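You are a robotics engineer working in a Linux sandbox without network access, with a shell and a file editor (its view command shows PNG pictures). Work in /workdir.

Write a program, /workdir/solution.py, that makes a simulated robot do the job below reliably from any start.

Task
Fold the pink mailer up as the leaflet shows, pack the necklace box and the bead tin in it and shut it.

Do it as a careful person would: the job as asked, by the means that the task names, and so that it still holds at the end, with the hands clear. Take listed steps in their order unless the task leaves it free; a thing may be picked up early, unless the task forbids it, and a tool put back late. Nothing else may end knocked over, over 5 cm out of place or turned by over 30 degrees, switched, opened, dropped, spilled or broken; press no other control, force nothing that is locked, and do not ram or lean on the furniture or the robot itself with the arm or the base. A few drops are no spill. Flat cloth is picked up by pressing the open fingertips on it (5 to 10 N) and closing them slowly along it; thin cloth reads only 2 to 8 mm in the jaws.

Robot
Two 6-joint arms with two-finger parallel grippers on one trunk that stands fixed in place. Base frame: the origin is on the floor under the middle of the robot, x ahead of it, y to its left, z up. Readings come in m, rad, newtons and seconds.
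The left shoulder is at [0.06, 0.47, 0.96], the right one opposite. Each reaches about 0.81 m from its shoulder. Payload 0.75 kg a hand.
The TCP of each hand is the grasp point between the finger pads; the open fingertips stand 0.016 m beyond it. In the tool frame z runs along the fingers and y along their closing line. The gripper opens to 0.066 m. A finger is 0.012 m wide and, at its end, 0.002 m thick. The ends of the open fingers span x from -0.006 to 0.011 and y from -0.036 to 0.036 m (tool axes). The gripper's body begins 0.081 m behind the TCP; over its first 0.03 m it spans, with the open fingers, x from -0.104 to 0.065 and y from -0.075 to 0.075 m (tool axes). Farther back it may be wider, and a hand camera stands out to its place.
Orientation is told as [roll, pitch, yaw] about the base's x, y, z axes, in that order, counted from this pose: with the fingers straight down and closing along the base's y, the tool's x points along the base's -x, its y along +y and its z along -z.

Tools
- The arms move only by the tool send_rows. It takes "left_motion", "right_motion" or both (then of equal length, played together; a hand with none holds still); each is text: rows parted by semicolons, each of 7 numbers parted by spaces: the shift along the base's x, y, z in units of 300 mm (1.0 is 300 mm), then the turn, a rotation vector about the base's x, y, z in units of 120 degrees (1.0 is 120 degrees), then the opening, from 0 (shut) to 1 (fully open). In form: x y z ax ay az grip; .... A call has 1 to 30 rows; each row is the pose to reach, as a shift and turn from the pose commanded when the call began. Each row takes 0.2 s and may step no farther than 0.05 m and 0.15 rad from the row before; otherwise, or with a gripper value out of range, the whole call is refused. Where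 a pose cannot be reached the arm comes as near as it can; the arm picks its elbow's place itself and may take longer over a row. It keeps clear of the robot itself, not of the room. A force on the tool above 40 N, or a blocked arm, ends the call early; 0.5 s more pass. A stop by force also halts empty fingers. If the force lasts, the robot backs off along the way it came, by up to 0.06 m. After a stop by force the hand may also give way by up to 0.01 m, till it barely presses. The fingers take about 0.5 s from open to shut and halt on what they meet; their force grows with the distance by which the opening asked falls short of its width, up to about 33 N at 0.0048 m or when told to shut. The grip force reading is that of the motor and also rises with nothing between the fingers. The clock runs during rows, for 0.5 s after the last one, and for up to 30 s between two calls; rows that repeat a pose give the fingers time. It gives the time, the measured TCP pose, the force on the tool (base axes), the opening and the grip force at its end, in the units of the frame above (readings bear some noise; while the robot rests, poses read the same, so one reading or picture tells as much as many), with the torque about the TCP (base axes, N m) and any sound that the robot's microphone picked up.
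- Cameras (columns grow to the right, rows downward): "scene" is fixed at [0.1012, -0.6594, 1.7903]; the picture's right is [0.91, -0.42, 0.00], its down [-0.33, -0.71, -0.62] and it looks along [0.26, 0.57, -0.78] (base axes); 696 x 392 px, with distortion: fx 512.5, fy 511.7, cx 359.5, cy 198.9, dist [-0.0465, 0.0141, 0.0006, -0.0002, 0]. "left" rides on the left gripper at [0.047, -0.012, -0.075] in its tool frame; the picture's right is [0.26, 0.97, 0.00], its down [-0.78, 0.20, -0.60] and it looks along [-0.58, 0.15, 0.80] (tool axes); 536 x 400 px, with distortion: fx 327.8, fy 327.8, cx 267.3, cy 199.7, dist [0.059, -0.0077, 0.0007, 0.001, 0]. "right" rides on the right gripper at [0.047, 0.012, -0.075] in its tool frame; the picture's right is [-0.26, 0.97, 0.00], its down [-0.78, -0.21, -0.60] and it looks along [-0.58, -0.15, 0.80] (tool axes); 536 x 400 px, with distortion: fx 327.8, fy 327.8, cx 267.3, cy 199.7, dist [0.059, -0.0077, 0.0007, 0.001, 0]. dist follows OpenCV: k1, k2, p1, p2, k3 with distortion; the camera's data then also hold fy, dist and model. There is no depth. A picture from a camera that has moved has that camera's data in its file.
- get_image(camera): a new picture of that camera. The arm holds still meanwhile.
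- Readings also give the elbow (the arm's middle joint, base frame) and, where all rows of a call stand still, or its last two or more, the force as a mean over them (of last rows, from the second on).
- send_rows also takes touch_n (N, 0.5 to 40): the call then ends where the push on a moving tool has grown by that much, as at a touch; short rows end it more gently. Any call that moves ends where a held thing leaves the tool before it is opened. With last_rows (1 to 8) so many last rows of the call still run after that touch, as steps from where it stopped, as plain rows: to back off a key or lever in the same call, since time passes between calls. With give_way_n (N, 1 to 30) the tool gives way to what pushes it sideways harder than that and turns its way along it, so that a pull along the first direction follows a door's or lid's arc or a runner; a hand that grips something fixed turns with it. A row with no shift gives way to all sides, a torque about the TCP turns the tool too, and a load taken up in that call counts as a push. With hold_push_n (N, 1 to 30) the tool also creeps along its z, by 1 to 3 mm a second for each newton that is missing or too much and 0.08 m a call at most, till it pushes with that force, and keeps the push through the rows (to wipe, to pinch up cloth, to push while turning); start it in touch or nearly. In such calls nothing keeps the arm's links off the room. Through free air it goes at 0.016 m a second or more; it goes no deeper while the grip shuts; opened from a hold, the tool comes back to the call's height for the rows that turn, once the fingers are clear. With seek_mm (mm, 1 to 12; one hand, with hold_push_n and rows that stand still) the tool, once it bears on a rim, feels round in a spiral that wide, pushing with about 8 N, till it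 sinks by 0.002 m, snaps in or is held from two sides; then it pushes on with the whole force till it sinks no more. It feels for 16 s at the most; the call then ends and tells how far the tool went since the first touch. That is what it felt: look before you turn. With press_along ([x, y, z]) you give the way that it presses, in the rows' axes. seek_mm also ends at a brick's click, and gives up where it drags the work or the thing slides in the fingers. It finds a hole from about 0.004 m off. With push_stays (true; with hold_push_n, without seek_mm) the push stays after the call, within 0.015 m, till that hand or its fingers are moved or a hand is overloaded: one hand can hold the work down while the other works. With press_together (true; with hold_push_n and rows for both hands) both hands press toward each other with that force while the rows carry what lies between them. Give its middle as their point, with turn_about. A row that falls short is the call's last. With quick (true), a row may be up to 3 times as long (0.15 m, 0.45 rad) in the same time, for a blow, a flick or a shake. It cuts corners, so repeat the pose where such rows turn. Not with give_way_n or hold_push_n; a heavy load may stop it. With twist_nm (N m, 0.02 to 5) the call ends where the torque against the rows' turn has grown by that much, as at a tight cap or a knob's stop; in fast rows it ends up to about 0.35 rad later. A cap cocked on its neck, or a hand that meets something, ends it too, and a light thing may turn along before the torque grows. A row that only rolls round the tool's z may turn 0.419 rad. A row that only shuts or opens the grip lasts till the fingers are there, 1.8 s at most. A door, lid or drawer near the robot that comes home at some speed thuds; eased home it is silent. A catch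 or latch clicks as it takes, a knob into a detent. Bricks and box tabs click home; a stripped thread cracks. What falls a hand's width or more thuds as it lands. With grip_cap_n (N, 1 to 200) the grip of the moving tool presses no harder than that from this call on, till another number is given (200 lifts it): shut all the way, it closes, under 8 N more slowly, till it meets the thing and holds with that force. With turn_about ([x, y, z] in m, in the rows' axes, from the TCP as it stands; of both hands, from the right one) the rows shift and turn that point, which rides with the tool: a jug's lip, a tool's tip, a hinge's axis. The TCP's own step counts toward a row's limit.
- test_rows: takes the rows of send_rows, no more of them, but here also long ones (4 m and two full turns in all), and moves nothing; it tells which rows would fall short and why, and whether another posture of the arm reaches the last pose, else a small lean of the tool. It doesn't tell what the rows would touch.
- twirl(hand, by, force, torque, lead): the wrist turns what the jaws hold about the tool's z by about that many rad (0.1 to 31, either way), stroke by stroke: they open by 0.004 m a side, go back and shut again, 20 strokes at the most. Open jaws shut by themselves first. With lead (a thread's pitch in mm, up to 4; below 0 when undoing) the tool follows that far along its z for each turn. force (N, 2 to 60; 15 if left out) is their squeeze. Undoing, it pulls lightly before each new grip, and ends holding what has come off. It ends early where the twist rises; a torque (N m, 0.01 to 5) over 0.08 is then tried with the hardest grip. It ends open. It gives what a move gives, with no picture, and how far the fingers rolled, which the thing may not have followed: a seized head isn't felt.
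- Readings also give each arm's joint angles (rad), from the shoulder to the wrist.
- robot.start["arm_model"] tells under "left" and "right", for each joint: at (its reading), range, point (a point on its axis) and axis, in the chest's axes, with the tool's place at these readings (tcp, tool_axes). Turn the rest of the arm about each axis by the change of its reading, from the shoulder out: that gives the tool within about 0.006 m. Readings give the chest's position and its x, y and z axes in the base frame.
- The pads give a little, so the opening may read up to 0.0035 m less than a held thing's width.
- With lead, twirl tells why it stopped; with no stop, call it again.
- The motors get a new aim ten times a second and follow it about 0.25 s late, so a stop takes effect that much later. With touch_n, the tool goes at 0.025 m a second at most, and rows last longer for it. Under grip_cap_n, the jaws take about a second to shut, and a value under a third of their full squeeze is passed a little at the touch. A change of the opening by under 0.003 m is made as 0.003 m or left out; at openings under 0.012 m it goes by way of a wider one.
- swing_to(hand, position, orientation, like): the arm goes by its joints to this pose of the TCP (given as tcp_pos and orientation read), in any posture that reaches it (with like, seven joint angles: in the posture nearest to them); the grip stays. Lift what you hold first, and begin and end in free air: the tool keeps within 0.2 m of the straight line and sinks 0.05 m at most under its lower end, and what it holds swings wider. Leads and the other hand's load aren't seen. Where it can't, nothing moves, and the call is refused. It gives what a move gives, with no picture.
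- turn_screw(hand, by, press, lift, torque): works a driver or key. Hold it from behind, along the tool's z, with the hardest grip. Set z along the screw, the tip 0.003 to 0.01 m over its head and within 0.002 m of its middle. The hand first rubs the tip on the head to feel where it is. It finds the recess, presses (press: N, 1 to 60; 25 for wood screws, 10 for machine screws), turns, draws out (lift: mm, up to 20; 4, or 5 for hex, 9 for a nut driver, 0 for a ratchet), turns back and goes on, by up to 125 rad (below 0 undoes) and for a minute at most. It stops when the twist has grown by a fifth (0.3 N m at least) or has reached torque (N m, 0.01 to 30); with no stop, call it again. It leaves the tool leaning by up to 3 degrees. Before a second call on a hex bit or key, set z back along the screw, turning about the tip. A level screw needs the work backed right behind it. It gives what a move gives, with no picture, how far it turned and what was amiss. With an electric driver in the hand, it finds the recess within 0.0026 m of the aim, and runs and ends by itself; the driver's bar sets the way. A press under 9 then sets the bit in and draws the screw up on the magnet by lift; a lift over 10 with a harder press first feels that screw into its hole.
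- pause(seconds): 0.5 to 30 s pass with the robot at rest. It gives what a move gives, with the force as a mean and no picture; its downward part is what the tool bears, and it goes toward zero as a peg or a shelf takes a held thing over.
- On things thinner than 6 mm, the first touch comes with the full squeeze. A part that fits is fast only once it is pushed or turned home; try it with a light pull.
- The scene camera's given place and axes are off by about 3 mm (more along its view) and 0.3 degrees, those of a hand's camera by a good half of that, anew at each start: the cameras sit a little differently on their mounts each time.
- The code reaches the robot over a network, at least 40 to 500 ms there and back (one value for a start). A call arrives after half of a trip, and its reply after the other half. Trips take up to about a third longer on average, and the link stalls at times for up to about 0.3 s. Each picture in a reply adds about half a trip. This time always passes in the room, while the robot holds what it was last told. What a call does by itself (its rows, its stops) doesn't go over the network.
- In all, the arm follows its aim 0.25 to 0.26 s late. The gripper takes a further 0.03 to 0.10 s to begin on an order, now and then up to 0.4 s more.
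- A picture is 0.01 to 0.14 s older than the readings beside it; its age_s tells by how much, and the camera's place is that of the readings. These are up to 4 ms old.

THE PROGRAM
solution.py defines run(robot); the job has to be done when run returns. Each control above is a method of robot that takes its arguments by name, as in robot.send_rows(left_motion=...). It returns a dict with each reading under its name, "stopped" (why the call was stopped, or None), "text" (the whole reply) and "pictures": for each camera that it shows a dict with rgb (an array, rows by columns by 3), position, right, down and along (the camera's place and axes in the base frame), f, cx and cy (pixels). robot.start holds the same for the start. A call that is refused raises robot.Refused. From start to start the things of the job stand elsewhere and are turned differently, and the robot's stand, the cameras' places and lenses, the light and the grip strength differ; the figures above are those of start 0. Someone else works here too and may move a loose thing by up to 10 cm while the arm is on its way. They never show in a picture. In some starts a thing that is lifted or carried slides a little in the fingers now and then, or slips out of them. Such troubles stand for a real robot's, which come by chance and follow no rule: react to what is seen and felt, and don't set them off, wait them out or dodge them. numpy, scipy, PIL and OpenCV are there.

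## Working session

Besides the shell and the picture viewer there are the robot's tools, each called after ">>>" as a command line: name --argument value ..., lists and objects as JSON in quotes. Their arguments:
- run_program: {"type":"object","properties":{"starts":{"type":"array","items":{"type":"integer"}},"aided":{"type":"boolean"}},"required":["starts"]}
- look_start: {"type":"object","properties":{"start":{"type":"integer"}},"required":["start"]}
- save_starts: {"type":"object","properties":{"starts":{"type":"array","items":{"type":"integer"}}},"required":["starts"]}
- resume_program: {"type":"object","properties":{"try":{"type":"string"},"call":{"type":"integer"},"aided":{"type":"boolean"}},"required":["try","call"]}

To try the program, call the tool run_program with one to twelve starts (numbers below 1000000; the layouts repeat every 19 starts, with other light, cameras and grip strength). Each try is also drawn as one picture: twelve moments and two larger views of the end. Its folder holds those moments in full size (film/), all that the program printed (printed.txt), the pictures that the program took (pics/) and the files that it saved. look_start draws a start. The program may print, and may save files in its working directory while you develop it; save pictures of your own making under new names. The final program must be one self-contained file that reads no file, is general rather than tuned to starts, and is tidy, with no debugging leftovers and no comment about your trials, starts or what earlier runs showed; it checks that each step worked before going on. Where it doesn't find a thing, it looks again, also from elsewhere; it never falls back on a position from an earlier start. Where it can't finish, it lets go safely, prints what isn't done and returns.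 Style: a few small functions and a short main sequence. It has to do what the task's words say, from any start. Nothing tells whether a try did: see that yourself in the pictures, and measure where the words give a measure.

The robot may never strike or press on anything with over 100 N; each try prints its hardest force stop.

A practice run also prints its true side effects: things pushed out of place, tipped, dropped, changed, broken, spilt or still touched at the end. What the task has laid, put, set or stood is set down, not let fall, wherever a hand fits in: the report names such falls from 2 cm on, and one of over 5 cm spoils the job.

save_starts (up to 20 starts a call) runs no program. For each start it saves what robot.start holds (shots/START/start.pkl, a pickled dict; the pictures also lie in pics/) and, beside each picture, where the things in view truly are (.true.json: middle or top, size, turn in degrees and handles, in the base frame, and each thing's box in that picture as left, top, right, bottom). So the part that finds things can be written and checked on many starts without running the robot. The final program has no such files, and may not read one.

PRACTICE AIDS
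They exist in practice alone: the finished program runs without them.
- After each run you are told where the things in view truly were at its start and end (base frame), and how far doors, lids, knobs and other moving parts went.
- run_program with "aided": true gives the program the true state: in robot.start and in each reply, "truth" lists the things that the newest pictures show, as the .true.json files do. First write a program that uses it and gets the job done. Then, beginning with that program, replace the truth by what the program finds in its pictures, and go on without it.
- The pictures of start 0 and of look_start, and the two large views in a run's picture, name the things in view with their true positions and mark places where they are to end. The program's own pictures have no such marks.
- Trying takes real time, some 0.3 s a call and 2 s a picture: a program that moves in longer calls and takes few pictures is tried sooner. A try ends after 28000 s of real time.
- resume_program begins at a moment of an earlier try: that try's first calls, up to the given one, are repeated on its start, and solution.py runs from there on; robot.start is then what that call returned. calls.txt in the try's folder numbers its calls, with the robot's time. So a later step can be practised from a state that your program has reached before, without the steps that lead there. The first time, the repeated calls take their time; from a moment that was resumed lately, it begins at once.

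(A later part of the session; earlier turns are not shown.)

```bash
cd /workdir; sed -n 401,700p src/p5_work.py; cat src/p6_main.py
```

```text
        poses = way(*option)
        arm.go(*poses[1:], step=10)
        arm.wait(7)
        arm.go(poses[-2], poses[-3], step=10)
        w.fold.update(strip_fold(side, 0.6 * option[0], 10))
    arm.let_go(0.7, 60)
    w.look(arm, outer, top, inner, views=1)


def roll_way(w, side, curled, forwards, flip):
    """One fingertip pushes the strip upright and rolls it in; the other comes down outside, and they close, rising.

    A strip that is curled already is pushed upright by the outer fingertip.
    """
    def behind(outer, top, v=210, kind="inner"):
        return apply(panel_frames(strip_fold(side, outer, top))[part(kind, side)], (0, v * side, 0))[1:] * (side, 1)

    # each key: v and z of the inner fingertip, tilt, share of the lean towards the lid, gap
    if curled:
        keys = [(*behind(outer, 0, 150, "outer") + (out, 0) + JAWS * turn(UP, -tilt)[:2, 0] * -1, tilt, share, JAWS)
                for outer, out, tilt, share in ((35, 45, 50, 0), (35, 20, 50, 0), (35, 0, 50, 0.1), (50, 0, 44, 0.3), (65, 0, 34, 0.6),
                                                (80, 0, 22, 1), (90, 0, 13, 1))]
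    else:
        keys = [(245, 60, 38, 0, 0), (205, 48, 38, 0, 0)] + [(*behind(outer, top), *rest) for outer, top, *rest in (
            (20, 25, 38, 0.15, 0), (45, 25, 32, 0.4, 15), (68, 27, 25, 0.65, 40), (88, 32, 16, 1, JAWS), (90, 42, 10, 1, JAWS))]
    keys += [(*behind(90, top), tilt, 1, gap) for top, tilt, gap in ((50, 8, 60), (58, 5, 55), (66, 2, 48), (72, 0, 42))]
    keys += [(101 - gap, z, 0, 1, gap) for gap, z in ((41, 20), (38, 6), (30, 7), (22, 9), (11, 12))]
    return [(w.M @ placed(astride(side, tilt, share * forwards, flip), (0, v * side, z), fingertip(-flip, gap)), gap / JAWS)
            for v, z, tilt, share, gap in keys]


def seat_tabs(w, side, forwards, flip):
    """Slides down the shut wall with a light pinch, which draws the inner wall's tabs into their slots."""
    arm = w.arm[side]
    high, low = [w.M @ placed(astride(side, 0, forwards, flip), (0, 95 * side, z), TIP) for z in (23, 13)]
    for force in (11, 14, 17):
        if not arm.clicks:
            arm.set_grip(0.23)
            arm.go(high, step=5)
            arm.set_grip(0, grip_cap_n=force)
            arm.go((low, None, -1.5 * force * UP), step=1.5)
            arm.go((low, None, (0, 0, 0)))


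def roll_in(w, side, curled):
    """Rolls the raised strip in over the ears and locks it."""
    arm, strip = w.arm[side], strip_fold(side, 90, 90)
    arm.contact = TIP
    points = w.obstacles(arm, [*strip, ear_of(BACK, side), ear_of(FRONT, side)], above=70)
    option = easiest(arm, lambda *option: roll_way(w, side, curled, *option), product((24, 28, 34, 40), (1, -1)), points, 30)
    way = roll_way(w, side, curled, *option)
    w.travel(arm, *way[0])
    for first, last, step in ((1, 5, 8), (5, 7, 8), (7, 13, 4)):
        arm.go(*way[first:last], step=step)
        arm.learn_lag()
    arm.go(*way[13:], (way[-1][0], 0), step=2)
    arm.wait(8)
    seat_tabs(w, side, *option)
    arm.let_go(0.45, 95)
    w.fold.update(strip)
    w.look(arm, *strip)


def press_top(w, side, force):
    """Lays the flank of the shut fingers on the wall's top and presses it level."""
    def way(u, forwards, flip):
        return [w.M @ placed(astride(side, 30, forwards, flip), (u, 83 * side, z), TIP) for z in (90, 68, 54)]

    arm = w.arm[side]
    arm.contact = TIP
    points = w.obstacles(arm, list(strip_fold(side, 0, 0)), above=70)
    above, near, low = way(*easiest(arm, way, product((0, -15), (0, 15, 30), (1, -1)), points))
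    w.travel(arm, above, 0)
    arm.reach(near)
    arm.go(low, step=3)
    arm.bear(force)
    arm.wait(4)
    arm.let_go(by=40)


def fold_side_wall(w, side, once_raised=lambda: None):
    def lock(_):
        roll_in(w, side, w.fold[top] + w.fold[inner] > 60)
        if w.fold[outer] > 80:
            press_top(w, side, 20)

    arm, (outer, top, inner), name = w.arm[side], strip_fold(side, 0, 0), HAND_NAME[side]
    arm.clicks = 0
    repeat(f"the {name} wall is not raised", lambda: w.fold[outer] > 26, lambda _: raise_side(w, side))
    once_raised()
    repeat(f"the {name} wall's tabs have not clicked", lambda: arm.clicks, lock)
    w.lock([outer, top, inner, *WALL.values(), ear_of(BACK, side), ear_of(FRONT, side)])


# ------------------------------------------------------------------ packing

SPOT = {BOX: (3, -29), TIN: (10, 33)}


def set_out(w):
    """Leaves the mailer where both hands reach into it, and the hands free."""
    place = free_place(w, (326, 85, 22))
    if w.left.push.any() or (np.abs(w.place - place) > (20, 30, 9)).any():
        carry(w, place)
        w.step_aside(w.right)
        w.left.let_go(0.45, 110)
        w.step_aside(w.left)
        w.look(w.right, views=1)


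def is_packed(w, name):
    """Whether the thing lies in the mailer, clear of where the flap and the wings will come down."""
    T = inv(w.M) @ w.things[name]
    u, v, _ = thing_points(name, T if name == BOX else frame(p=T[:3, 3])).T
    return -53 < u.min() and u.max() < 66 and np.abs(v).max() < 77


def set_down(arm, T, on=(0, 0, 0)):
    """Lowers the held thing to a pose and a little further on. If it meets the rim, lifts it again and tells so."""
    arm.go(shifted(T, 50 * UP), step=5)
    if arm.tip()[2] > apply(T, TIP)[2] + 58:
        arm.go(shifted(T, 80 * UP))
        return False
    arm.reach(shifted(T, 15 * UP), step=10)
    arm.go(shifted(T, on + 7 * UP), shifted(T, on - 2 * UP), step=4)
    return True


def pack_once(w, name):
    """Takes the thing round the lid's wing into the mailer, and tells whether it was held until it stood there."""
    def way(grasp_turn, spot_turn, tilt, roll):
        grasp = placed(lean(0, tilt, roll), (2, 0, 6), TIP)
        A, B = w.things[name] @ frame(turn(UP, grasp_turn)) @ grasp, w.M @ frame(turn(UP, spot_turn), (*SPOT[name], CARD)) @ grasp
        round_wing = B if w.ground(w.where(name)) == CARD else shifted(B, -(200 + SPOT[name][1]) * w.M[:3, 1])
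        across = [blend(A, round_wing, t) for t in np.linspace(0, 1, 4)] + [blend(round_wing, B, t) for t in (0.35, 0.7, 1)]
        return [A, *[shifted(T, 80 * UP) for T in across], B]

    def plan():
        turns = ((0, 180), (0,)) if name == BOX else (range(0, 360, 30), (-30, 0, 20, 40))
        return way(*easiest(arm, way, product(*turns, (14, 20, 26, 32), (0, 180)), w.obstacles(arm, [name, BOARD], above=15), 58,
                            lambda grasp_turn, spot_turn, tilt, roll: tilt / 20))

    arm = w.right
    arm.contact = TIP
    w.travel(arm, shifted(plan()[0] @ frame(p=30 * ALONG), 60 * UP), 1)
    sure, hint = w.notice(View(arm), name, w.where(name), 25)
    if not sure and np.linalg.norm(hint - w.where(name)) > 8:
        return False
    grasp, *across, spot = plan()
    w.travel(arm, shifted(grasp, 25 * UP))
    arm.reach(grasp)
    arm.set_grip(0, grip_cap_n=12)
    if arm.gap > 40:
        arm.reach(*across)
    arrived = arm.gap > 40 and set_down(arm, spot, 6 * (name == BOX) * w.M[:3, 0]) and arm.gap > 40
    if arrived:
        w.things[name] = spot @ inv(grasp) @ w.things[name]
    elif arm.gap > 40:
        arm.reach(*across[::-1])
        set_down(arm, grasp)
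    arm.set_grip(min(1, (arm.gap + 8) / JAWS), grip_cap_n=200)
    arm.go(shifted(arm.aim, 80 * UP), step=10)
    return arrived


def pack(w, name):
    """Packs a thing. One that has slipped from the fingers is picked up again, even if it fell into the mailer."""
    w.find(name, w.where(BOARD))
    for _ in range(5):
        set_out(w)
        arrived = pack_once(w, name)
        w.look(w.right, views=1)
        w.find(name, w.where(name), (w.where(BOARD) + w.place[:2]) / 2, w.where(BOARD))
        if arrived and is_packed(w, name):
            return
    if not is_packed(w, name):
        raise Unfinished(f"the {name} is not packed")


# ------------------------------------------------------------------ flap, wings and lid

def swing_by_grip(w, arm, name, make_pose, options, peak, skip):
    """Grips a panel of the upright lid and swings it about its crease."""
    def way(*option):
        return [make_pose(angle, *option) for angle in np.linspace(w.fold[name], peak, 11)]

    arm.contact = TIP
    poses = way(*easiest(arm, lambda *option: way(*option)[::2], options, w.obstacles(arm, skip, above=20)))
    w.approach(arm, poses[0], 0.6, 60)
    arm.set_grip(0)
    if arm.gap > 1:
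        arm.go(*poses[1:])
        arm.wait(10)
        arm.go(*poses[-2:5:-1])
        w.fold[name] += 0.6 * (peak - w.fold[name])
    arm.let_go(0.5, 65)


def fold_flap(w):
    def on_flap(angle, degrees, flip):
        return on_card(w.panel("flap", {"flap": angle, "lid": w.fold["lid"] - 4}), (278, 68), slant(degrees, BACK, LEFT), flip)

    def bend(_):
        swing_by_grip(w, w.left, "flap", on_flap, product((0, 15, 30), (1, -1)), 145, ["flap", "lid", "left_wing"])
        w.fold["left_wing"] = -12.0
        w.look(w.left, "flap", "lid", "left_wing")

    repeat("the flap is not folded", lambda: w.fold["flap"] > 70, bend, 3)


def crimp_way(w, side, peak, tilt, roll):
    """One finger sweeps the wing round while the other passes behind the lid; at the end they squeeze the fold."""
    way = []
    for angle in np.linspace(w.fold[part("wing", side)] - 18, peak, 13):
        c, s = np.cos(np.radians(angle)), np.sin(np.radians(angle))
        ahead = 30 * s + np.interp(angle, (0, 90, 150), (-6, 0, 3))
        behind = min(ahead, np.interp(angle, (120, peak), (-8, 0)))
        at = apply(w.panel("lid"), (157, side * (86.7 + 30 * c + 2 * s), (ahead + behind) / 2))
        way.append((placed(w.M[:3, :3] @ lean(-90 * side, tilt, roll), at, TIP), (ahead - behind) / JAWS))
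    return way


def fold_wing(w, side):
    """Twists a wing clear over the side wall, with the lid held back, then crimps it far over."""
    def on_wing(angle, u, degrees, flip):
        lid = np.interp(angle - w.fold[wing], (0, 15), (w.fold["lid"], -6))
        return on_card(w.panel(wing, {wing: angle, "lid": lid}), (u, 121 * side), slant(degrees, BACK, side), flip)

    def twist(_):
        swing_by_grip(w, arm, wing, on_wing, product((175, 195), (10, 25, 40, 55), (1, -1)), 70, [wing])
        w.look(arm, wing, "lid")

    def crimp(attempt):
        repeat(f"the {wing} is not turned in", lambda: w.fold[wing] > 28, twist, 3)
        option = easiest(arm, lambda *option: crimp_way(w, side, 155, *option)[::4], product((45, 55, 65, 75), (0, 180)),
                         w.obstacles(arm, [wing, "lid"], above=20), 30, lambda tilt, roll: -tilt / 3)
        way = crimp_way(w, side, 155 + 4 * attempt, *option)
        w.approach(arm, *way[0])
        for k in range(1, len(way), 4):
            arm.go(*way[k:k + 4], step=6)
            arm.learn_lag()
        arm.wait(10)
        arm.go(*way[-2:4:-1], backed(way[5][0], 60), step=10)
        w.fold[wing] = 90.0
        w.look(arm, wing, "lid", "flap")

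    arm, wing = w.arm[side], part("wing", side)
    repeat(f"the {wing} is not folded", lambda: w.fold[wing] > 83, crimp, 3)


def wedge_way(w, flip):
    """The jaws sit astride the fold between lid and flap, close it to a wedge and take it down into the box."""
    way, lid, flap = [], w.fold["lid"], w.fold["flap"]
    keys = [(lid, angle, 28) for angle in np.linspace(flap, 120, 5)]
    for lid, flap, depth in keys + [(angle, 120, np.interp(angle, (60, 78), (28, 23))) for angle in np.linspace(lid, 78, 9)[1:]]:
        fold = {"back": 90, "lid": lid, "flap": flap}
        a, ridge = apply(w.panel("lid", fold), [(244 - depth, 0, 0), (244, 0, 0)])
        b = apply(w.panel("flap", fold), (244 + depth, 0, 0))
        y, z = flip * unit(b - a), unit((a + b) / 2 - ridge)
        way.append((placed(np.array([np.cross(y, z), y, z]).T, (a + b) / 2, TIP), min(1, np.linalg.norm(b - a) / JAWS)))
    return way


def on_lid(w, flip, angle, tilt, gap):
    """One fingertip on the lid near its front, the other ahead of the box."""
    R = max((lean(0, tilt, roll) for roll in (90, -90)), key=lambda R: -flip * R[0, 1])
    at = apply(w.panel("lid", {"back": 90, "lid": angle}), (216, 0, 0))
    return placed(w.M[:3, :3] @ R, at, fingertip(-flip, gap)), gap / JAWS


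def shut_lid(w):
    def shut(_):
        flip, = easiest(arm, lambda flip: wedge_way(w, flip), [(1,), (-1,)], w.obstacles(arm, ["flap", "lid", "left_wing", "right_wing"], above=20))
        if w.fold["lid"] < 66:
            way = wedge_way(w, flip)
            if not w.arrive(arm, backed(way[0][0], 50), 1):
                return
            arm.reach(way[0][0])
            arm.go(*way, step=8)
            arm.go(*[on_lid(w, flip, *key) for key in ((78, 32, 36), (79, 22, 46), (80, 15, 58))], step=4, swing=3)
        else:
            w.approach(arm, *on_lid(w, flip, w.fold["lid"] - 5, 15, 60))
        arm.go(*[on_lid(w, flip, angle, 15, 60) for angle in (85, 90, 94)], step=4)
        arm.go((arm.aim, None, -8 * UP))
        arm.wait(12)
        arm.let_go()
        w.fold.update(lid=90.0, flap=90.0)
        w.look(arm, "lid", "flap")

    arm = w.left
    arm.contact = TIP
    repeat("the lid is not shut", lambda: w.fold["lid"] > 86, shut)


# ------------------------------------------------------------------ the job

def fold_end_wall(w, end):
    def take_hold(attempt):
        if attempt:
            w.right.let_go()
        drag(w, {BACK: (320, 130, 0), FRONT: (422, 130, -3)}[end])
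        hold_flat(w, spot)
        w.look(w.left, views=1)

    def held():
        return w.right.push.any() and np.linalg.norm(apply(inv(w.M), w.right.tip())[:2] - spot) < 25

    spot = (25 * end, -200)
    repeat("the blank is not held down", held, take_hold)
    raise_end_wall(w, end)
    if end == BACK:
        w.right.let_go()


def fold_left_side(w):
    for end in (FRONT, BACK):
        fold_ear(w, end, LEFT)
    for end in (BACK, FRONT):
        square_wall(w, end)
    fold_side_wall(w, LEFT)
    pinch_wall(w, LEFT, 18, places=[place_for_right_side(w), (305, 110, 18)])
    w.right.let_go()


def fold_right_side(w):
    def come_closer():
        if w.place[1] > 150:
            carry(w, free_place(w, (302, 110, 17)))

    carry(w, place_for_right_side(w))
    for end in (FRONT, BACK):
        fold_ear(w, end, RIGHT)
    fold_side_wall(w, RIGHT, come_closer)


def pack_things(w):
    set_out(w)
    for name in (BOX, TIN):
        pack(w, name)


def fold_lid_parts(w):
    set_out(w)
    pinch_wall(w, RIGHT, 42, [{"flap": angle} for angle in (0, 40, 80, 120)])
    w.look(w.left, "flap", "lid", "left_wing")
    fold_flap(w)
    fold_wing(w, LEFT)
    w.right.let_go(0.45)
    w.step_aside(w.right)
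    pinch_wall(w, LEFT, 42)
    w.look(w.right, "right_wing", "lid")
    fold_wing(w, RIGHT)
    w.step_aside(w.right)
    w.left.let_go(0.45)


def close_up(w):
    w.look(w.left, "lid", "flap")
    shut_lid(w)


STEPS = [("finding the things", survey),
         ("the back wall", lambda w: fold_end_wall(w, BACK)),
         ("the front wall", lambda w: fold_end_wall(w, FRONT)),
         ("the left side", fold_left_side),
         ("the right side", fold_right_side),
         ("packing", pack_things),
         ("the flap and the wings", fold_lid_parts),
         ("shutting the lid", close_up)]


def clear_hands(w):
    for arm in (w.right, w.left):
        if arm.grip < 0.3 or arm.push.any():
            arm.let_go(0.45)
    for arm in (w.right, w.left):
        w.step_aside(arm)


def run(robot):
    w = Bench(robot)
    for k, (_, step) in enumerate(STEPS):
        try:
            step(w)
        except (Unfinished, robot.Refused) as trouble:
            print(f"Stopped: {trouble}. Not done: {', '.join(name for name, _ in STEPS[k:])}.")
            break
    else:
        print("The mailer is folded, packed and shut.")
    try:
        clear_hands(w)
    except (Unfinished, robot.Refused) as trouble:
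        print(f"The hands are not clear: {trouble}.")
```

```bash
cd /workdir; cp main.py solution.py; python3 -c "
import random
random.seed(5)
for l in (13,1,12,11,17,3,4,5,6,7,0,15):
    n=random.randrange(6000,52000)*19+l; print(n,end=', ')
"; python3 -m pyflakes solution.py 2>&1 | head; cp -r src old/src_080
```

```text
889631, 432061, 560436, 973742, 925906, 773987, 150104, 693790, 424105, 922096, 178562, 309316, 
python3.13: No module named pyflakes
```

>>> run_program --starts '[889631,432061,560436,973742,925906,773987,150104,693790,424105,922096,178562,309316]'

```text
start 889631: the program ran to its end; ended at 2141 s after 1016 calls; force stops 0; side effects: none; picture: runs/080_start889631/film.png
truly, at the start (base frame, m): pink mailer middle [0.346, 0.279, 0.741], turned -72.0 degrees; necklace box middle [0.443, -0.03, 0.758], turned -57.0 degrees; pink mailer inside top [0.35, 0.28, 0.743], turned -72.0 degrees; bead tin middle [0.352, -0.08, 0.757], turned 119.0 degrees; pink mailer right front ear middle [0.298, 0.134, 0.741], turned to -0.0 degrees (shut 90.0, open 0.0); blue bead board middle [0.408, -0.049, 0.744], turned -61.0 degrees; pink mailer right inner wall middle [0.409, 0.089, 0.741], turned to 0.0 degrees (shut 90.0, open 0.0); pink mailer right wall top middle [0.398, 0.122, 0.741], turned to 0.0 degrees (shut 90.0, open 0.0); pink mailer right outer wall middle [0.387, 0.155, 0.741], turned to 0.0 degrees (shut 90.0, open 0.0); pink mailer front wall middle [0.258, 0.25, 0.741], turned to 0.0 degrees (shut 90.0, open 0.0); pink mailer left outer wall middle [0.306, 0.402, 0.741], turned to 0.0 degrees (shut 90.0, open 0.0); pink mailer left wall top middle [0.295, 0.435, 0.741], turned to 0.0 degrees (shut 90.0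, open 0.0); pink mailer left back ear middle [0.395, 0.424, 0.741], turned to 0.0 degrees (shut 90.0, open 0.0); pink mailer right back ear middle [0.472, 0.191, 0.741], turned to 0.0 degrees (shut 90.0, open 0.0); pink mailer left inner wall middle [0.284, 0.468, 0.741], turned to 0.0 degrees (shut 90.0, open 0.0); pink mailer left front ear middle [0.221, 0.366, 0.741], turned to -0.0 degrees (shut 90.0, open 0.0)
truly, at the end (base frame, m): pink mailer left wall top middle [0.291, 0.22, 0.804], turned to 91.7 degrees (shut 90.0, open 0.0); pink mailer left outer wall middle [0.29, 0.223, 0.773], turned to 89.6 degrees (shut 90.0, open 0.0); pink mailer left lid wing middle [0.295, 0.212, 0.779], turned to 91.4 degrees (shut 90.0, open 0.0); pink mailer left inner wall middle [0.293, 0.216, 0.773], turned to 87.6 degrees (shut 90.0, open 0.0); blue bead board middle [0.408, -0.049, 0.744], turned -61.0 degrees; pink mailer right wall top middle [0.359, 0.042, 0.805], turned to 86.9 degrees (shut 90.0, open 0.0); pink mailer right outer wall middle [0.36, 0.039, 0.773], turned to 89.6 degrees (shut 90.0, open 0.0); pink mailer lid middle [0.325, 0.131, 0.802], turned to 91.0 degrees (shut 90.0, open 0.0); pink mailer right inner wall middle [0.357, 0.045, 0.774], turned to 92.5 degrees (shut 90.0, open 0.0); pink mailer right lid wing middle [0.356, 0.049, 0.779], turned to 89.1 degrees (shut 90.0, open 0.0); pink mailer back wall middle [0.382, 0.152, 0.773], turned to 91.2 degrees (shut 90.0, open 0.0); pink mailer tuck flap middle [0.27, 0.11, 0.772], turned to 88.6 degrees (shut 90.0, open 0.0); pink mailer front wall middle [0.267, 0.109, 0.773], turned to 89.2 degrees (shut 90.0, open 0.0); teal t-shirt middle [0.63, -0.237, 0.772], its own corners (two of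 the hem, then the upper outer ends) [[0.634, -0.316, 0.741], [0.626, -0.244, 0.741], [0.728, -0.188, 0.741], [0.553, -0.292, 0.741]], the middle of its top edge [0.652, -0.153, 0.745], 20% lying open
truly, parts that move: pink mailer right front ear turns from 90 (shut) to 0 (open) degrees: -0 at the start, -27.8 to 139.1 on the way, 89.5 at the end; pink mailer right inner wall turns from 90 (shut) to 0 (open) degrees: 0 at the start, -1.2 to 108.5 on the way, 92.5 at the end; pink mailer right wall top turns from 90 (shut) to 0 (open) degrees: 0 at the start, -1.4 to 99.2 on the way, 86.9 at the end; pink mailer right outer wall turns from 90 (shut) to 0 (open) degrees: 0 at the start, -4.4 to 90.4 on the way, 89.6 at the end; pink mailer front wall turns from 90 (shut) to 0 (open) degrees: 0 at the start, -0.2 to 148 on the way, 89.2 at the end; pink mailer left outer wall turns from 90 (shut) to 0 (open) degrees: 0 at the start, -0.1 to 90.4 on the way, 89.6 at the end; pink mailer left wall top turns from 90 (shut) to 0 (open) degrees: 0 at the start, 0 to 96.9 on the way, 91.7 at the end; pink mailer left back ear turns from 90 (shut) to 0 (open) degrees: 0 at the start, -47.5 to 149.8 on the way, 89.6 at the end
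The mailer is folded, packed and shut.

start 432061: the program ran to its end; ended at 2207 s after 892 calls; force stops 0; side effects: none; picture: runs/080_start432061/film.png
truly, at the start (base frame, m): pink mailer middle [0.448, 0.229, 0.741], turned -57.0 degrees; necklace box middle [0.509, -0.102, 0.758], turned -93.0 degrees; pink mailer inside top [0.452, 0.232, 0.743], turned -57.0 degrees; bead tin middle [0.406, -0.09, 0.757], turned 83.0 degrees; pink mailer left outer wall middle [0.377, 0.338, 0.741], turned to 0.0 degrees (shut 90.0, open 0.0); pink mailer left wall top middle [0.358, 0.367, 0.741], turned to 0.0 degrees (shut 90.0, open 0.0); pink mailer left inner wall middle [0.34, 0.396, 0.741], turned to 0.0 degrees (shut 90.0, open 0.0); pink mailer left front ear middle [0.305, 0.282, 0.741], turned to -0.0 degrees (shut 90.0, open 0.0); pink mailer left back ear middle [0.458, 0.382, 0.741], turned to 0.0 degrees (shut 90.0, open 0.0); pink mailer front wall middle [0.371, 0.179, 0.741], turned to 0.0 degrees (shut 90.0, open 0.0); pink mailer back wall middle [0.527, 0.28, 0.741], turned to -0.0 degrees (shut 90.0, open 0.0); pink mailer left lid wing middle [0.543, 0.423, 0.741], turned to 0.0 degrees (shut 90.0, open 0.0); pink mailer lid middle [0.603, 0.33, 0.741], turned to -0.0 degrees (shut 90.0, open 0.0); pink mailer right outer wall middle [0.519, 0.12, 0.741], turned to 0.0 degrees (shut 90.0, open 0.0); pink mailer right front ear middle [0.438, 0.077, 0.741], turned to -0.0 degrees (shut 90.0, open 0.0); pink mailer right back ear middle [0.592, 0.177, 0.741], turned to 0.0 degrees (shut 90.0, open 0.0)
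truly, at the end (base frame, m): pink mailer middle [0.323, 0.089, 0.741], turned -69.0 degrees; pink mailer right wall top middle [0.358, 0.0, 0.805], turned to 87.5 degrees (shut 90.0, open 0.0); pink mailer left wall top middle [0.288, 0.177, 0.805], turned to 90.3 degrees (shut 90.0, open 0.0); pink mailer right outer wall middle [0.359, -0.003, 0.773], turned to 89.6 degrees (shut 90.0, open 0.0); pink mailer right inner wall middle [0.356, 0.004, 0.774], turned to 91.9 degrees (shut 90.0, open 0.0); pink mailer right lid wing middle [0.355, 0.008, 0.779], turned to 90.3 degrees (shut 90.0, open 0.0); blue bead board middle [0.469, -0.098, 0.744], turned -97.0 degrees; pink mailer left outer wall middle [0.287, 0.181, 0.773], turned to 89.6 degrees (shut 90.0, open 0.0); pink mailer left inner wall middle [0.29, 0.174, 0.773], turned to 89.1 degrees (shut 90.0, open 0.0); pink mailer left lid wing middle [0.292, 0.169, 0.779], turned to 92.8 degrees (shut 90.0, open 0.0); pink mailer front wall middle [0.265, 0.066, 0.773], turned to 89.2 degrees (shut 90.0, open 0.0); pink mailer tuck flap middle [0.268, 0.067, 0.772], turned to 88.6 degrees (shut 90.0, open 0.0); pink mailer lid middle [0.323, 0.089, 0.802], turned to 91.0 degrees (shut 90.0, open 0.0); pink mailer back wall middle [0.38, 0.111, 0.773], turned to 91.2 degrees (shut 90.0, open 0.0)
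truly, parts that move: pink mailer left outer wall turns from 90 (shut) to 0 (open) degrees: 0 at the start, -0.5 to 90.5 on the way, 89.6 at the end; pink mailer left wall top turns from 90 (shut) to 0 (open) degrees: 0 at the start, 0 to 97.8 on the way, 90.3 at the end; pink mailer left inner wall turns from 90 (shut) to 0 (open) degrees: 0 at the start, 0 to 110.4 on the way, 89.1 at the end; pink mailer left front ear turns from 90 (shut) to 0 (open) degrees: -0 at the start, -51.9 to 136.6 on the way, 89.5 at the end; pink mailer left back ear turns from 90 (shut) to 0 (open) degrees: 0 at the start, -53.8 to 156.4 on the way, 89.6 at the end; pink mailer front wall turns from 90 (shut) to 0 (open) degrees: 0 at the start, -0.4 to 148.9 on the way, 89.2 at the end; pink mailer back wall turns from 90 (shut) to 0 (open) degrees: -0 at the start, -0.2 to 147.9 on the way, 91.2 at the end; pink mailer left lid wing turns from 90 (shut) to 0 (open) degrees: 0 at the start, -25 to 157.1 on the way, 92.8 at the end
The mailer is folded, packed and shut.

start 560436: the program ran to its end; ended at 2323 s after 957 calls; force stops 0; side effects: none; picture: runs/080_start560436/film.png
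truly, at the start (base frame, m): pink mailer middle [0.364, 0.176, 0.741], turned -63.0 degrees; necklace box middle [0.347, -0.132, 0.758], turned -18.0 degrees; pink mailer inside top [0.368, 0.178, 0.743], turned -63.0 degrees; bead tin middle [0.307, -0.228, 0.757], turned 158.0 degrees; pink mailer right front ear middle [0.338, 0.025, 0.741], turned to -0.0 degrees (shut 90.0, open 0.0); blue bead board middle [0.331, -0.169, 0.744], turned -22.0 degrees; pink mailer left outer wall middle [0.305, 0.292, 0.741], turned to 0.0 degrees (shut 90.0, open 0.0); pink mailer back wall middle [0.447, 0.218, 0.741], turned to -0.0 degrees (shut 90.0, open 0.0); pink mailer left back ear middle [0.391, 0.327, 0.741], turned to 0.0 degrees (shut 90.0, open 0.0); pink mailer left wall top middle [0.29, 0.323, 0.741], turned to 0.0 degrees (shut 90.0, open 0.0); pink mailer front wall middle [0.282, 0.134, 0.741], turned to 0.0 degrees (shut 90.0, open 0.0); pink mailer left front ear middle [0.227, 0.243, 0.741], turned to -0.0 degrees (shut 90.0, open 0.0); pink mailer right wall top middle [0.439, 0.029, 0.741], turned to 0.0 degrees (shut 90.0, open 0.0); pink mailer right inner wall middle [0.455, -0.001, 0.741], turned to 0.0 degrees (shut 90.0, open 0.0); pink mailer right outer wall middle [0.423, 0.06, 0.741], turned to 0.0 degrees (shut 90.0, open 0.0); pink mailer left inner wall middle [0.274, 0.353, 0.741], turned to 0.0 degrees (shut 90.0, open 0.0)
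truly, at the end (base frame, m): blue bead board middle [0.331, -0.169, 0.744], turned -22.0 degrees; pink mailer right wall top middle [0.357, -0.009, 0.805], turned to 88.3 degrees (shut 90.0, open 0.0); pink mailer right outer wall middle [0.358, -0.012, 0.773], turned to 89.6 degrees (shut 90.0, open 0.0); pink mailer right inner wall middle [0.355, -0.005, 0.774], turned to 91.0 degrees (shut 90.0, open 0.0); pink mailer right lid wing middle [0.353, 0.001, 0.779], turned to 95.4 degrees (shut 90.0, open 0.0); pink mailer left wall top middle [0.286, 0.168, 0.805], turned to 90.4 degrees (shut 90.0, open 0.0); pink mailer left outer wall middle [0.285, 0.172, 0.773], turned to 89.6 degrees (shut 90.0, open 0.0); pink mailer left inner wall middle [0.288, 0.165, 0.773], turned to 88.9 degrees (shut 90.0, open 0.0); pink mailer left lid wing middle [0.29, 0.16, 0.779], turned to 92.8 degrees (shut 90.0, open 0.0); pink mailer front wall middle [0.264, 0.057, 0.773], turned to 89.2 degrees (shut 90.0, open 0.0); pink mailer tuck flap middle [0.267, 0.058, 0.772], turned to 88.6 degrees (shut 90.0, open 0.0); pink mailer lid middle [0.322, 0.08, 0.802], turned to 91.0 degrees (shut 90.0, open 0.0); pink mailer back wall middle [0.378, 0.102, 0.773], turned to 91.2 degrees (shut 90.0, open 0.0); teal t-shirt middle [0.68, -0.287, 0.772], its own corners (two of the hem, then the upper outer ends) [[0.684, -0.366, 0.741], [0.676, -0.294, 0.741], [0.778, -0.238, 0.741], [0.603, -0.342, 0.741]], the middle of its top edge [0.702, -0.203, 0.745], 20% lying open
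truly, parts that move: pink mailer right front ear turns from 90 (shut) to 0 (open) degrees: -0 at the start, -43 to 149.8 on the way, 89.5 at the end; pink mailer left outer wall turns from 90 (shut) to 0 (open) degrees: 0 at the start, -0.4 to 90.5 on the way, 89.6 at the end; pink mailer back wall turns from 90 (shut) to 0 (open) degrees: -0 at the start, -0.2 to 146 on the way, 91.2 at the end; pink mailer left back ear turns from 90 (shut) to 0 (open) degrees: 0 at the start, -51.3 to 154.1 on the way, 89.6 at the end; pink mailer left wall top turns from 90 (shut) to 0 (open) degrees: 0 at the start, 0 to 97.9 on the way, 90.4 at the end; pink mailer front wall turns from 90 (shut) to 0 (open) degrees: 0 at the start, -0.5 to 151.9 on the way, 89.2 at the end; pink mailer left front ear turns from 90 (shut) to 0 (open) degrees: -0 at the start, -51.6 to 139.1 on the way, 89.5 at the end; pink mailer right wall top turns from 90 (shut) to 0 (open) degrees: 0 at the start, -0.3 to 98.4 on the way, 88.3 at the end
The mailer is folded, packed and shut.

start 973742: the program ran to its end; ended at 2265 s after 997 calls; force stops 0; side effects: none; picture: runs/080_start973742/film.png
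truly, at the start (base frame, m): pink mailer middle [0.421, 0.281, 0.741], turned -87.0 degrees; necklace box middle [0.316, -0.211, 0.758], turned 169.0 degrees; pink mailer inside top [0.425, 0.282, 0.743], turned -87.0 degrees; bead tin middle [0.343, -0.11, 0.757], turned -15.0 degrees; pink mailer right inner wall middle [0.432, 0.082, 0.741], turned to 0.0 degrees (shut 90.0, open 0.0); pink mailer right wall top middle [0.43, 0.117, 0.741], turned to 0.0 degrees (shut 90.0, open 0.0); blue bead board middle [0.327, -0.172, 0.744], turned 165.0 degrees; pink mailer right front ear middle [0.336, 0.154, 0.741], turned to -0.0 degrees (shut 90.0, open 0.0); pink mailer right outer wall middle [0.428, 0.151, 0.741], turned to 0.0 degrees (shut 90.0, open 0.0); pink mailer front wall middle [0.328, 0.276, 0.741], turned to 0.0 degrees (shut 90.0, open 0.0); pink mailer left front ear middle [0.323, 0.398, 0.741], turned to -0.0 degrees (shut 90.0, open 0.0); pink mailer left outer wall middle [0.414, 0.411, 0.741], turned to 0.0 degrees (shut 90.0, open 0.0); pink mailer right back ear middle [0.519, 0.164, 0.741], turned to 0.0 degrees (shut 90.0, open 0.0); pink mailer left wall top middle [0.412, 0.446, 0.741], turned to 0.0 degrees (shut 90.0, open 0.0); pink mailer left inner wall middle [0.41, 0.48, 0.741], turned to 0.0 degrees (shut 90.0, open 0.0); pink mailer back wall middle [0.514, 0.286, 0.741], turned to -0.0 degrees (shut 90.0, open 0.0)
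truly, at the end (base frame, m): blue bead board middle [0.327, -0.172, 0.744], turned 165.0 degrees; pink mailer right wall top middle [0.363, -0.005, 0.805], turned to 88.6 degrees (shut 90.0, open 0.0); pink mailer right outer wall middle [0.364, -0.008, 0.773], turned to 89.6 degrees (shut 90.0, open 0.0); pink mailer left wall top middle [0.292, 0.172, 0.804], turned to 91.9 degrees (shut 90.0, open 0.0); pink mailer right inner wall middle [0.361, -0.002, 0.774], turned to 90.8 degrees (shut 90.0, open 0.0); pink mailer right lid wing middle [0.359, 0.003, 0.779], turned to 92.6 degrees (shut 90.0, open 0.0); pink mailer left outer wall middle [0.291, 0.175, 0.773], turned to 89.6 degrees (shut 90.0, open 0.0); pink mailer left inner wall middle [0.294, 0.168, 0.773], turned to 87.4 degrees (shut 90.0, open 0.0); pink mailer left lid wing middle [0.296, 0.162, 0.779], turned to 94.2 degrees (shut 90.0, open 0.0); pink mailer left front ear middle [0.26, 0.159, 0.772], turned to 89.5 degrees (shut 90.0, open 0.0); pink mailer front wall middle [0.27, 0.06, 0.773], turned to 89.2 degrees (shut 90.0, open 0.0); pink mailer tuck flap middle [0.273, 0.061, 0.772], turned to 88.6 degrees (shut 90.0, open 0.0); pink mailer lid middle [0.328, 0.083, 0.802], turned to 91.0 degrees (shut 90.0, open 0.0); pink mailer back wall middle [0.384, 0.106, 0.773], turned to 91.2 degrees (shut 90.0, open 0.0); teal t-shirt middle [0.68, -0.237, 0.772], its own corners (two of the hem, then the upper outer ends) [[0.684, -0.316, 0.741], [0.676, -0.244, 0.741], [0.778, -0.188, 0.741], [0.603, -0.292, 0.741]], the middle of its top edge [0.702, -0.153, 0.745], 20% lying open
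truly, parts that move: pink mailer right inner wall turns from 90 (shut) to 0 (open) degrees: 0 at the start, 0 to 109.9 on the way, 90.8 at the end; pink mailer right wall top turns from 90 (shut) to 0 (open) degrees: 0 at the start, -0.2 to 99 on the way, 88.6 at the end; pink mailer right front ear turns from 90 (shut) to 0 (open) degrees: -0 at the start, -34.5 to 149.9 on the way, 89.5 at the end; pink mailer right outer wall turns from 90 (shut) to 0 (open) degrees: 0 at the start, -5.4 to 90.4 on the way, 89.6 at the end; pink mailer front wall turns from 90 (shut) to 0 (open) degrees: 0 at the start, -0.7 to 149.8 on the way, 89.2 at the end; pink mailer left front ear turns from 90 (shut) to 0 (open) degrees: -0 at the start, -51.3 to 153.1 on the way, 89.5 at the end; pink mailer left outer wall turns from 90 (shut) to 0 (open) degrees: 0 at the start, 0 to 90.4 on the way, 89.6 at the end; pink mailer right back ear turns from 90 (shut) to 0 (open) degrees: 0 at the start, -27.8 to 164.8 on the way, 89.6 at the end
The mailer is folded, packed and shut.

start 925906: the program ran to its end; ended at 2142 s after 1001 calls; force stops 1, the hardest at 40 N; side effects: none; picture: runs/080_start925906/film.png
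truly, at the start (base frame, m): pink mailer middle [0.361, 0.235, 0.741], turned -94.0 degrees; necklace box middle [0.425, -0.119, 0.758], turned -70.0 degrees; pink mailer inside top [0.365, 0.235, 0.743], turned -94.0 degrees; bead tin middle [0.325, -0.148, 0.757], turned 106.0 degrees; pink mailer left outer wall middle [0.37, 0.365, 0.741], turned to 0.0 degrees (shut 90.0, open 0.0); pink mailer left back ear middle [0.461, 0.352, 0.741], turned to 0.0 degrees (shut 90.0, open 0.0); pink mailer right inner wall middle [0.348, 0.037, 0.741], turned to 0.0 degrees (shut 90.0, open 0.0); pink mailer left wall top middle [0.372, 0.4, 0.741], turned to 0.0 degrees (shut 90.0, open 0.0); blue bead board middle [0.387, -0.13, 0.744], turned -74.0 degrees; pink mailer left inner wall middle [0.374, 0.434, 0.741], turned to 0.0 degrees (shut 90.0, open 0.0); pink mailer back wall middle [0.454, 0.229, 0.741], turned to -0.0 degrees (shut 90.0, open 0.0); pink mailer right wall top middle [0.351, 0.071, 0.741], turned to 0.0 degrees (shut 90.0, open 0.0); pink mailer left front ear middle [0.278, 0.364, 0.741], turned to -0.0 degrees (shut 90.0, open 0.0); pink mailer front wall middle [0.269, 0.242, 0.741], turned to 0.0 degrees (shut 90.0, open 0.0); pink mailer right outer wall middle [0.353, 0.106, 0.741], turned to 0.0 degrees (shut 90.0, open 0.0); pink mailer right front ear middle [0.262, 0.119, 0.741], turned to -0.0 degrees (shut 90.0, open 0.0)
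truly, at the end (base frame, m): pink mailer middle [0.317, 0.09, 0.741], turned -66.0 degrees; blue bead board middle [0.387, -0.13, 0.744], turned -74.0 degrees; pink mailer right wall top middle [0.355, 0.003, 0.805], turned to 86.9 degrees (shut 90.0, open 0.0); pink mailer right outer wall middle [0.356, 0.0, 0.773], turned to 89.6 degrees (shut 90.0, open 0.0); pink mailer left wall top middle [0.278, 0.177, 0.804], turned to 92.2 degrees (shut 90.0, open 0.0); pink mailer right inner wall middle [0.353, 0.006, 0.774], turned to 92.4 degrees (shut 90.0, open 0.0); pink mailer right lid wing middle [0.352, 0.011, 0.779], turned to 91.9 degrees (shut 90.0, open 0.0); pink mailer left outer wall middle [0.277, 0.18, 0.773], turned to 89.6 degrees (shut 90.0, open 0.0); pink mailer left inner wall middle [0.28, 0.173, 0.773], turned to 87.2 degrees (shut 90.0, open 0.0); pink mailer left lid wing middle [0.282, 0.169, 0.779], turned to 92.7 degrees (shut 90.0, open 0.0); pink mailer front wall middle [0.26, 0.065, 0.773], turned to 89.2 degrees (shut 90.0, open 0.0); pink mailer tuck flap middle [0.263, 0.066, 0.772], turned to 88.6 degrees (shut 90.0, open 0.0); pink mailer lid middle [0.317, 0.09, 0.802], turned to 91.0 degrees (shut 90.0, open 0.0); pink mailer back wall middle [0.372, 0.114, 0.773], turned to 91.2 degrees (shut 90.0, open 0.0); teal t-shirt middle [0.63, -0.287, 0.772], its own corners (two of the hem, then the upper outer ends) [[0.634, -0.366, 0.741], [0.626, -0.294, 0.741], [0.728, -0.238, 0.741], [0.553, -0.342, 0.741]], the middle of its top edge [0.652, -0.203, 0.745], 20% lying open
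truly, parts that move: pink mailer left outer wall turns from 90 (shut) to 0 (open) degrees: 0 at the start, -0.8 to 90.4 on the way, 89.6 at the end; pink mailer left back ear turns from 90 (shut) to 0 (open) degrees: 0 at the start, -51.1 to 148 on the way, 89.6 at the end; pink mailer right inner wall turns from 90 (shut) to 0 (open) degrees: 0 at the start, 0 to 109.8 on the way, 92.4 at the end; pink mailer left wall top turns from 90 (shut) to 0 (open) degrees: 0 at the start, 0 to 98 on the way, 92.2 at the end; pink mailer left inner wall turns from 90 (shut) to 0 (open) degrees: 0 at the start, 0 to 110.1 on the way, 87.2 at the end; pink mailer back wall turns from 90 (shut) to 0 (open) degrees: -0 at the start, -0.2 to 146 on the way, 91.2 at the end; pink mailer right wall top turns from 90 (shut) to 0 (open) degrees: 0 at the start, -0.2 to 98.7 on the way, 86.9 at the end; pink mailer left front ear turns from 90 (shut) to 0 (open) degrees: -0 at the start, -52.8 to 161.4 on the way, 89.5 at the end
The mailer is folded, packed and shut.

start 773987: the program ran to its end; ended at 2127 s after 975 calls; force stops 0; side effects: none; picture: runs/080_start773987/film.png
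truly, at the start (base frame, m): pink mailer middle [0.347, 0.247, 0.741], turned -63.0 degrees; necklace box middle [0.288, -0.218, 0.758], turned 179.0 degrees; pink mailer inside top [0.35, 0.249, 0.743], turned -63.0 degrees; bead tin middle [0.296, -0.114, 0.757], turned -5.0 degrees; pink mailer lid middle [0.511, 0.332, 0.741], turned to -0.0 degrees (shut 90.0, open 0.0); pink mailer back wall middle [0.43, 0.29, 0.741], turned to -0.0 degrees (shut 90.0, open 0.0); pink mailer left lid wing middle [0.461, 0.43, 0.741], turned to 0.0 degrees (shut 90.0, open 0.0); pink mailer tuck flap middle [0.589, 0.372, 0.741], turned to -0.0 degrees (shut 90.0, open 0.0); pink mailer left back ear middle [0.372, 0.398, 0.741], turned to 0.0 degrees (shut 90.0, open 0.0); pink mailer right lid wing middle [0.562, 0.234, 0.741], turned to 0.0 degrees (shut 90.0, open 0.0); pink mailer right back ear middle [0.485, 0.18, 0.741], turned to 0.0 degrees (shut 90.0, open 0.0); pink mailer left outer wall middle [0.287, 0.362, 0.741], turned to 0.0 degrees (shut 90.0, open 0.0); pink mailer right outer wall middle [0.407, 0.131, 0.741], turned to 0.0 degrees (shut 90.0, open 0.0); pink mailer left wall top middle [0.271, 0.393, 0.741], turned to 0.0 degrees (shut 90.0, open 0.0); pink mailer right front ear middle [0.322, 0.096, 0.741], turned to -0.0 degrees (shut 90.0, open 0.0); pink mailer right wall top middle [0.423, 0.1, 0.741], turned to 0.0 degrees (shut 90.0, open 0.0)
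truly, at the end (base frame, m): blue bead board middle [0.291, -0.178, 0.744], turned 175.0 degrees; pink mailer right wall top middle [0.357, 0.001, 0.805], turned to 86.4 degrees (shut 90.0, open 0.0); pink mailer right outer wall middle [0.358, -0.002, 0.773], turned to 89.6 degrees (shut 90.0, open 0.0); pink mailer left wall top middle [0.287, 0.178, 0.804], turned to 91.2 degrees (shut 90.0, open 0.0); pink mailer right inner wall middle [0.356, 0.005, 0.774], turned to 92.9 degrees (shut 90.0, open 0.0); pink mailer right lid wing middle [0.354, 0.009, 0.779], turned to 90.5 degrees (shut 90.0, open 0.0); pink mailer left outer wall middle [0.286, 0.181, 0.773], turned to 89.6 degrees (shut 90.0, open 0.0); pink mailer left inner wall middle [0.288, 0.175, 0.773], turned to 88.1 degrees (shut 90.0, open 0.0); pink mailer left lid wing middle [0.291, 0.169, 0.779], turned to 93.8 degrees (shut 90.0, open 0.0); pink mailer front wall middle [0.264, 0.067, 0.773], turned to 89.2 degrees (shut 90.0, open 0.0); pink mailer tuck flap middle [0.267, 0.068, 0.772], turned to 88.6 degrees (shut 90.0, open 0.0); pink mailer lid middle [0.322, 0.09, 0.802], turned to 91.0 degrees (shut 90.0, open 0.0); pink mailer back wall middle [0.379, 0.112, 0.773], turned to 91.2 degrees (shut 90.0, open 0.0); teal t-shirt middle [0.63, -0.287, 0.772], its own corners (two of the hem, then the upper outer ends) [[0.634, -0.366, 0.741], [0.626, -0.294, 0.741], [0.728, -0.238, 0.741], [0.553, -0.342, 0.741]], the middle of its top edge [0.652, -0.203, 0.745], 20% lying open
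truly, parts that move: pink mailer lid turns from 90 (shut) to 0 (open) degrees: -0 at the start, -5.5 to 91 on the way, 91 at the end; pink mailer back wall turns from 90 (shut) to 0 (open) degrees: -0 at the start, -0 to 146 on the way, 91.2 at the end; pink mailer left lid wing turns from 90 (shut) to 0 (open) degrees: 0 at the start, -27.4 to 157.2 on the way, 93.8 at the end; pink mailer tuck flap turns from 90 (shut) to 0 (open) degrees: -0 at the start, -0 to 140.8 on the way, 88.6 at the end; pink mailer left back ear turns from 90 (shut) to 0 (open) degrees: 0 at the start, -52 to 150.7 on the way, 89.6 at the end; pink mailer right lid wing turns from 90 (shut) to 0 (open) degrees: 0 at the start, 0 to 152 on the way, 90.5 at the end; pink mailer right back ear turns from 90 (shut) to 0 (open) degrees: 0 at the start, -23.6 to 149.7 on the way, 89.6 at the end; pink mailer left outer wall turns from 90 (shut) to 0 (open) degrees: 0 at the start, -0.5 to 90.4 on the way, 89.6 at the end
The mailer is folded, packed and shut.

start 150104: the program ran to its end; ended at 2089 s after 969 calls; force stops 0; side effects: none; picture: runs/080_start150104/film.png
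truly, at the start (base frame, m): pink mailer middle [0.329, 0.156, 0.741], turned -69.0 degrees; necklace box middle [0.384, -0.235, 0.758], turned -36.0 degrees; pink mailer inside top [0.332, 0.157, 0.743], turned -69.0 degrees; bead tin middle [0.317, -0.315, 0.757], turned 140.0 degrees; pink mailer right outer wall middle [0.374, 0.034, 0.741], turned to 0.0 degrees (shut 90.0, open 0.0); pink mailer front wall middle [0.242, 0.123, 0.741], turned to 0.0 degrees (shut 90.0, open 0.0); pink mailer right front ear middle [0.286, 0.009, 0.741], turned to -0.0 degrees (shut 90.0, open 0.0); pink mailer right wall top middle [0.387, 0.001, 0.741], turned to 0.0 degrees (shut 90.0, open 0.0); pink mailer back wall middle [0.416, 0.188, 0.741], turned to -0.0 degrees (shut 90.0, open 0.0); pink mailer right back ear middle [0.457, 0.073, 0.741], turned to 0.0 degrees (shut 90.0, open 0.0); blue bead board middle [0.358, -0.266, 0.744], turned -40.0 degrees; pink mailer right inner wall middle [0.399, -0.031, 0.741], turned to 0.0 degrees (shut 90.0, open 0.0); pink mailer left outer wall middle [0.283, 0.277, 0.741], turned to 0.0 degrees (shut 90.0, open 0.0); pink mailer left front ear middle [0.2, 0.238, 0.741], turned to -0.0 degrees (shut 90.0, open 0.0); pink mailer left back ear middle [0.371, 0.302, 0.741], turned to 0.0 degrees (shut 90.0, open 0.0); pink mailer lid middle [0.501, 0.22, 0.741], turned to -0.0 degrees (shut 90.0, open 0.0)
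truly, at the end (base frame, m): blue bead board middle [0.358, -0.266, 0.744], turned -40.0 degrees; pink mailer right wall top middle [0.359, -0.003, 0.805], turned to 86.5 degrees (shut 90.0, open 0.0); pink mailer right outer wall middle [0.36, -0.006, 0.773], turned to 89.6 degrees (shut 90.0, open 0.0); pink mailer right inner wall middle [0.357, 0.0, 0.774], turned to 92.8 degrees (shut 90.0, open 0.0); pink mailer right lid wing middle [0.356, 0.005, 0.779], turned to 92.7 degrees (shut 90.0, open 0.0); pink mailer left wall top middle [0.286, 0.173, 0.804], turned to 91.4 degrees (shut 90.0, open 0.0); pink mailer left outer wall middle [0.285, 0.176, 0.773], turned to 89.6 degrees (shut 90.0, open 0.0); pink mailer left inner wall middle [0.288, 0.169, 0.773], turned to 87.9 degrees (shut 90.0, open 0.0); pink mailer left lid wing middle [0.29, 0.164, 0.779], turned to 93.8 degrees (shut 90.0, open 0.0); pink mailer front wall middle [0.265, 0.061, 0.773], turned to 89.2 degrees (shut 90.0, open 0.0); pink mailer tuck flap middle [0.268, 0.062, 0.772], turned to 88.6 degrees (shut 90.0, open 0.0); pink mailer lid middle [0.323, 0.085, 0.802], turned to 91.0 degrees (shut 90.0, open 0.0); pink mailer back wall middle [0.379, 0.108, 0.773], turned to 91.2 degrees (shut 90.0, open 0.0); teal t-shirt middle [0.63, -0.337, 0.772], its own corners (two of the hem, then the upper outer ends) [[0.634, -0.416, 0.741], [0.626, -0.344, 0.741], [0.728, -0.288, 0.741], [0.553, -0.392, 0.741]], the middle of its top edge [0.652, -0.253, 0.745], 20% lying open
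truly, parts that move: pink mailer right outer wall turns from 90 (shut) to 0 (open) degrees: 0 at the start, -4.1 to 90.4 on the way, 89.6 at the end; pink mailer front wall turns from 90 (shut) to 0 (open) degrees: 0 at the start, -0.2 to 150.2 on the way, 89.2 at the end; pink mailer right front ear turns from 90 (shut) to 0 (open) degrees: -0 at the start, -36.2 to 151.4 on the way, 89.5 at the end; pink mailer right wall top turns from 90 (shut) to 0 (open) degrees: 0 at the start, -0.2 to 99.1 on the way, 86.5 at the end; pink mailer back wall turns from 90 (shut) to 0 (open) degrees: -0 at the start, -0 to 147.6 on the way, 91.2 at the end; pink mailer right back ear turns from 90 (shut) to 0 (open) degrees: 0 at the start, -27.8 to 160 on the way, 89.6 at the end; pink mailer right inner wall turns from 90 (shut) to 0 (open) degrees: 0 at the start, 0 to 110.1 on the way, 92.8 at the end; pink mailer left outer wall turns from 90 (shut) to 0 (open) degrees: 0 at the start, -0.6 to 90.4 on the way, 89.6 at the end
The mailer is folded, packed and shut.

start 693790: the program ran to its end; ended at 2076 s after 941 calls; force stops 0; side effects: none; picture: runs/080_start693790/film.png
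truly, at the start (base frame, m): pink mailer middle [0.392, 0.225, 0.741], turned -60.0 degrees; necklace box middle [0.436, -0.261, 0.758], turned -157.0 degrees; pink mailer inside top [0.395, 0.227, 0.743], turned -60.0 degrees; bead tin middle [0.401, -0.162, 0.757], turned 19.0 degrees; blue bead board middle [0.423, -0.223, 0.744], turned -161.0 degrees; pink mailer right front ear middle [0.373, 0.073, 0.741], turned to -0.0 degrees (shut 90.0, open 0.0); pink mailer front wall middle [0.311, 0.179, 0.741], turned to 0.0 degrees (shut 90.0, open 0.0); pink mailer left outer wall middle [0.327, 0.338, 0.741], turned to 0.0 degrees (shut 90.0, open 0.0); pink mailer left front ear middle [0.251, 0.285, 0.741], turned to -0.0 degrees (shut 90.0, open 0.0); pink mailer back wall middle [0.472, 0.271, 0.741], turned to -0.0 degrees (shut 90.0, open 0.0); pink mailer right inner wall middle [0.491, 0.052, 0.741], turned to 0.0 degrees (shut 90.0, open 0.0); pink mailer left wall top middle [0.309, 0.368, 0.741], turned to 0.0 degrees (shut 90.0, open 0.0); pink mailer right wall top middle [0.474, 0.082, 0.741], turned to 0.0 degrees (shut 90.0, open 0.0); pink mailer left back ear middle [0.41, 0.377, 0.741], turned to 0.0 degrees (shut 90.0, open 0.0); pink mailer right outer wall middle [0.456, 0.112, 0.741], turned to 0.0 degrees (shut 90.0, open 0.0); pink mailer left inner wall middle [0.292, 0.398, 0.741], turned to 0.0 degrees (shut 90.0, open 0.0)
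truly, at the end (base frame, m): blue bead board middle [0.423, -0.223, 0.744], turned -161.0 degrees; pink mailer right wall top middle [0.354, -0.007, 0.805], turned to 87.5 degrees (shut 90.0, open 0.0); pink mailer right outer wall middle [0.355, -0.01, 0.773], turned to 89.6 degrees (shut 90.0, open 0.0); pink mailer right inner wall middle [0.352, -0.004, 0.774], turned to 91.9 degrees (shut 90.0, open 0.0); pink mailer right lid wing middle [0.35, 0.002, 0.779], turned to 95.4 degrees (shut 90.0, open 0.0); pink mailer left wall top middle [0.28, 0.168, 0.805], turned to 90.1 degrees (shut 90.0, open 0.0); pink mailer left outer wall middle [0.279, 0.171, 0.773], turned to 89.6 degrees (shut 90.0, open 0.0); pink mailer left inner wall middle [0.282, 0.165, 0.773], turned to 89.3 degrees (shut 90.0, open 0.0); pink mailer left lid wing middle [0.284, 0.159, 0.779], turned to 95.2 degrees (shut 90.0, open 0.0); pink mailer front wall middle [0.26, 0.056, 0.773], turned to 89.2 degrees (shut 90.0, open 0.0); pink mailer tuck flap middle [0.263, 0.058, 0.772], turned to 88.6 degrees (shut 90.0, open 0.0); pink mailer lid middle [0.317, 0.08, 0.802], turned to 91.0 degrees (shut 90.0, open 0.0); pink mailer back wall middle [0.373, 0.104, 0.773], turned to 91.2 degrees (shut 90.0, open 0.0); teal t-shirt middle [0.68, -0.287, 0.772], its own corners (two of the hem, then the upper outer ends) [[0.685, -0.366, 0.741], [0.676, -0.294, 0.741], [0.778, -0.237, 0.741], [0.603, -0.341, 0.741]], the middle of its top edge [0.702, -0.203, 0.745], 20% lying open
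truly, parts that move: pink mailer right front ear turns from 90 (shut) to 0 (open) degrees: -0 at the start, -41.2 to 154.6 on the way, 89.5 at the end; pink mailer front wall turns from 90 (shut) to 0 (open) degrees: 0 at the start, -0.3 to 151.4 on the way, 89.2 at the end; pink mailer left outer wall turns from 90 (shut) to 0 (open) degrees: 0 at the start, -0.6 to 90.4 on the way, 89.6 at the end; pink mailer left front ear turns from 90 (shut) to 0 (open) degrees: -0 at the start, -53.2 to 140 on the way, 89.5 at the end; pink mailer back wall turns from 90 (shut) to 0 (open) degrees: -0 at the start, -0 to 146.3 on the way, 91.2 at the end; pink mailer right inner wall turns from 90 (shut) to 0 (open) degrees: 0 at the start, 0 to 105.5 on the way, 91.9 at the end; pink mailer left wall top turns from 90 (shut) to 0 (open) degrees: 0 at the start, 0 to 98.4 on the way, 90.1 at the end; pink mailer right wall top turns from 90 (shut) to 0 (open) degrees: 0 at the start, -0.3 to 98.2 on the way, 87.5 at the end
The mailer is folded, packed and shut.

start 424105: the program ran to its end; ended at 2008 s after 895 calls; force stops 0; side effects: none; picture: runs/080_start424105/film.png
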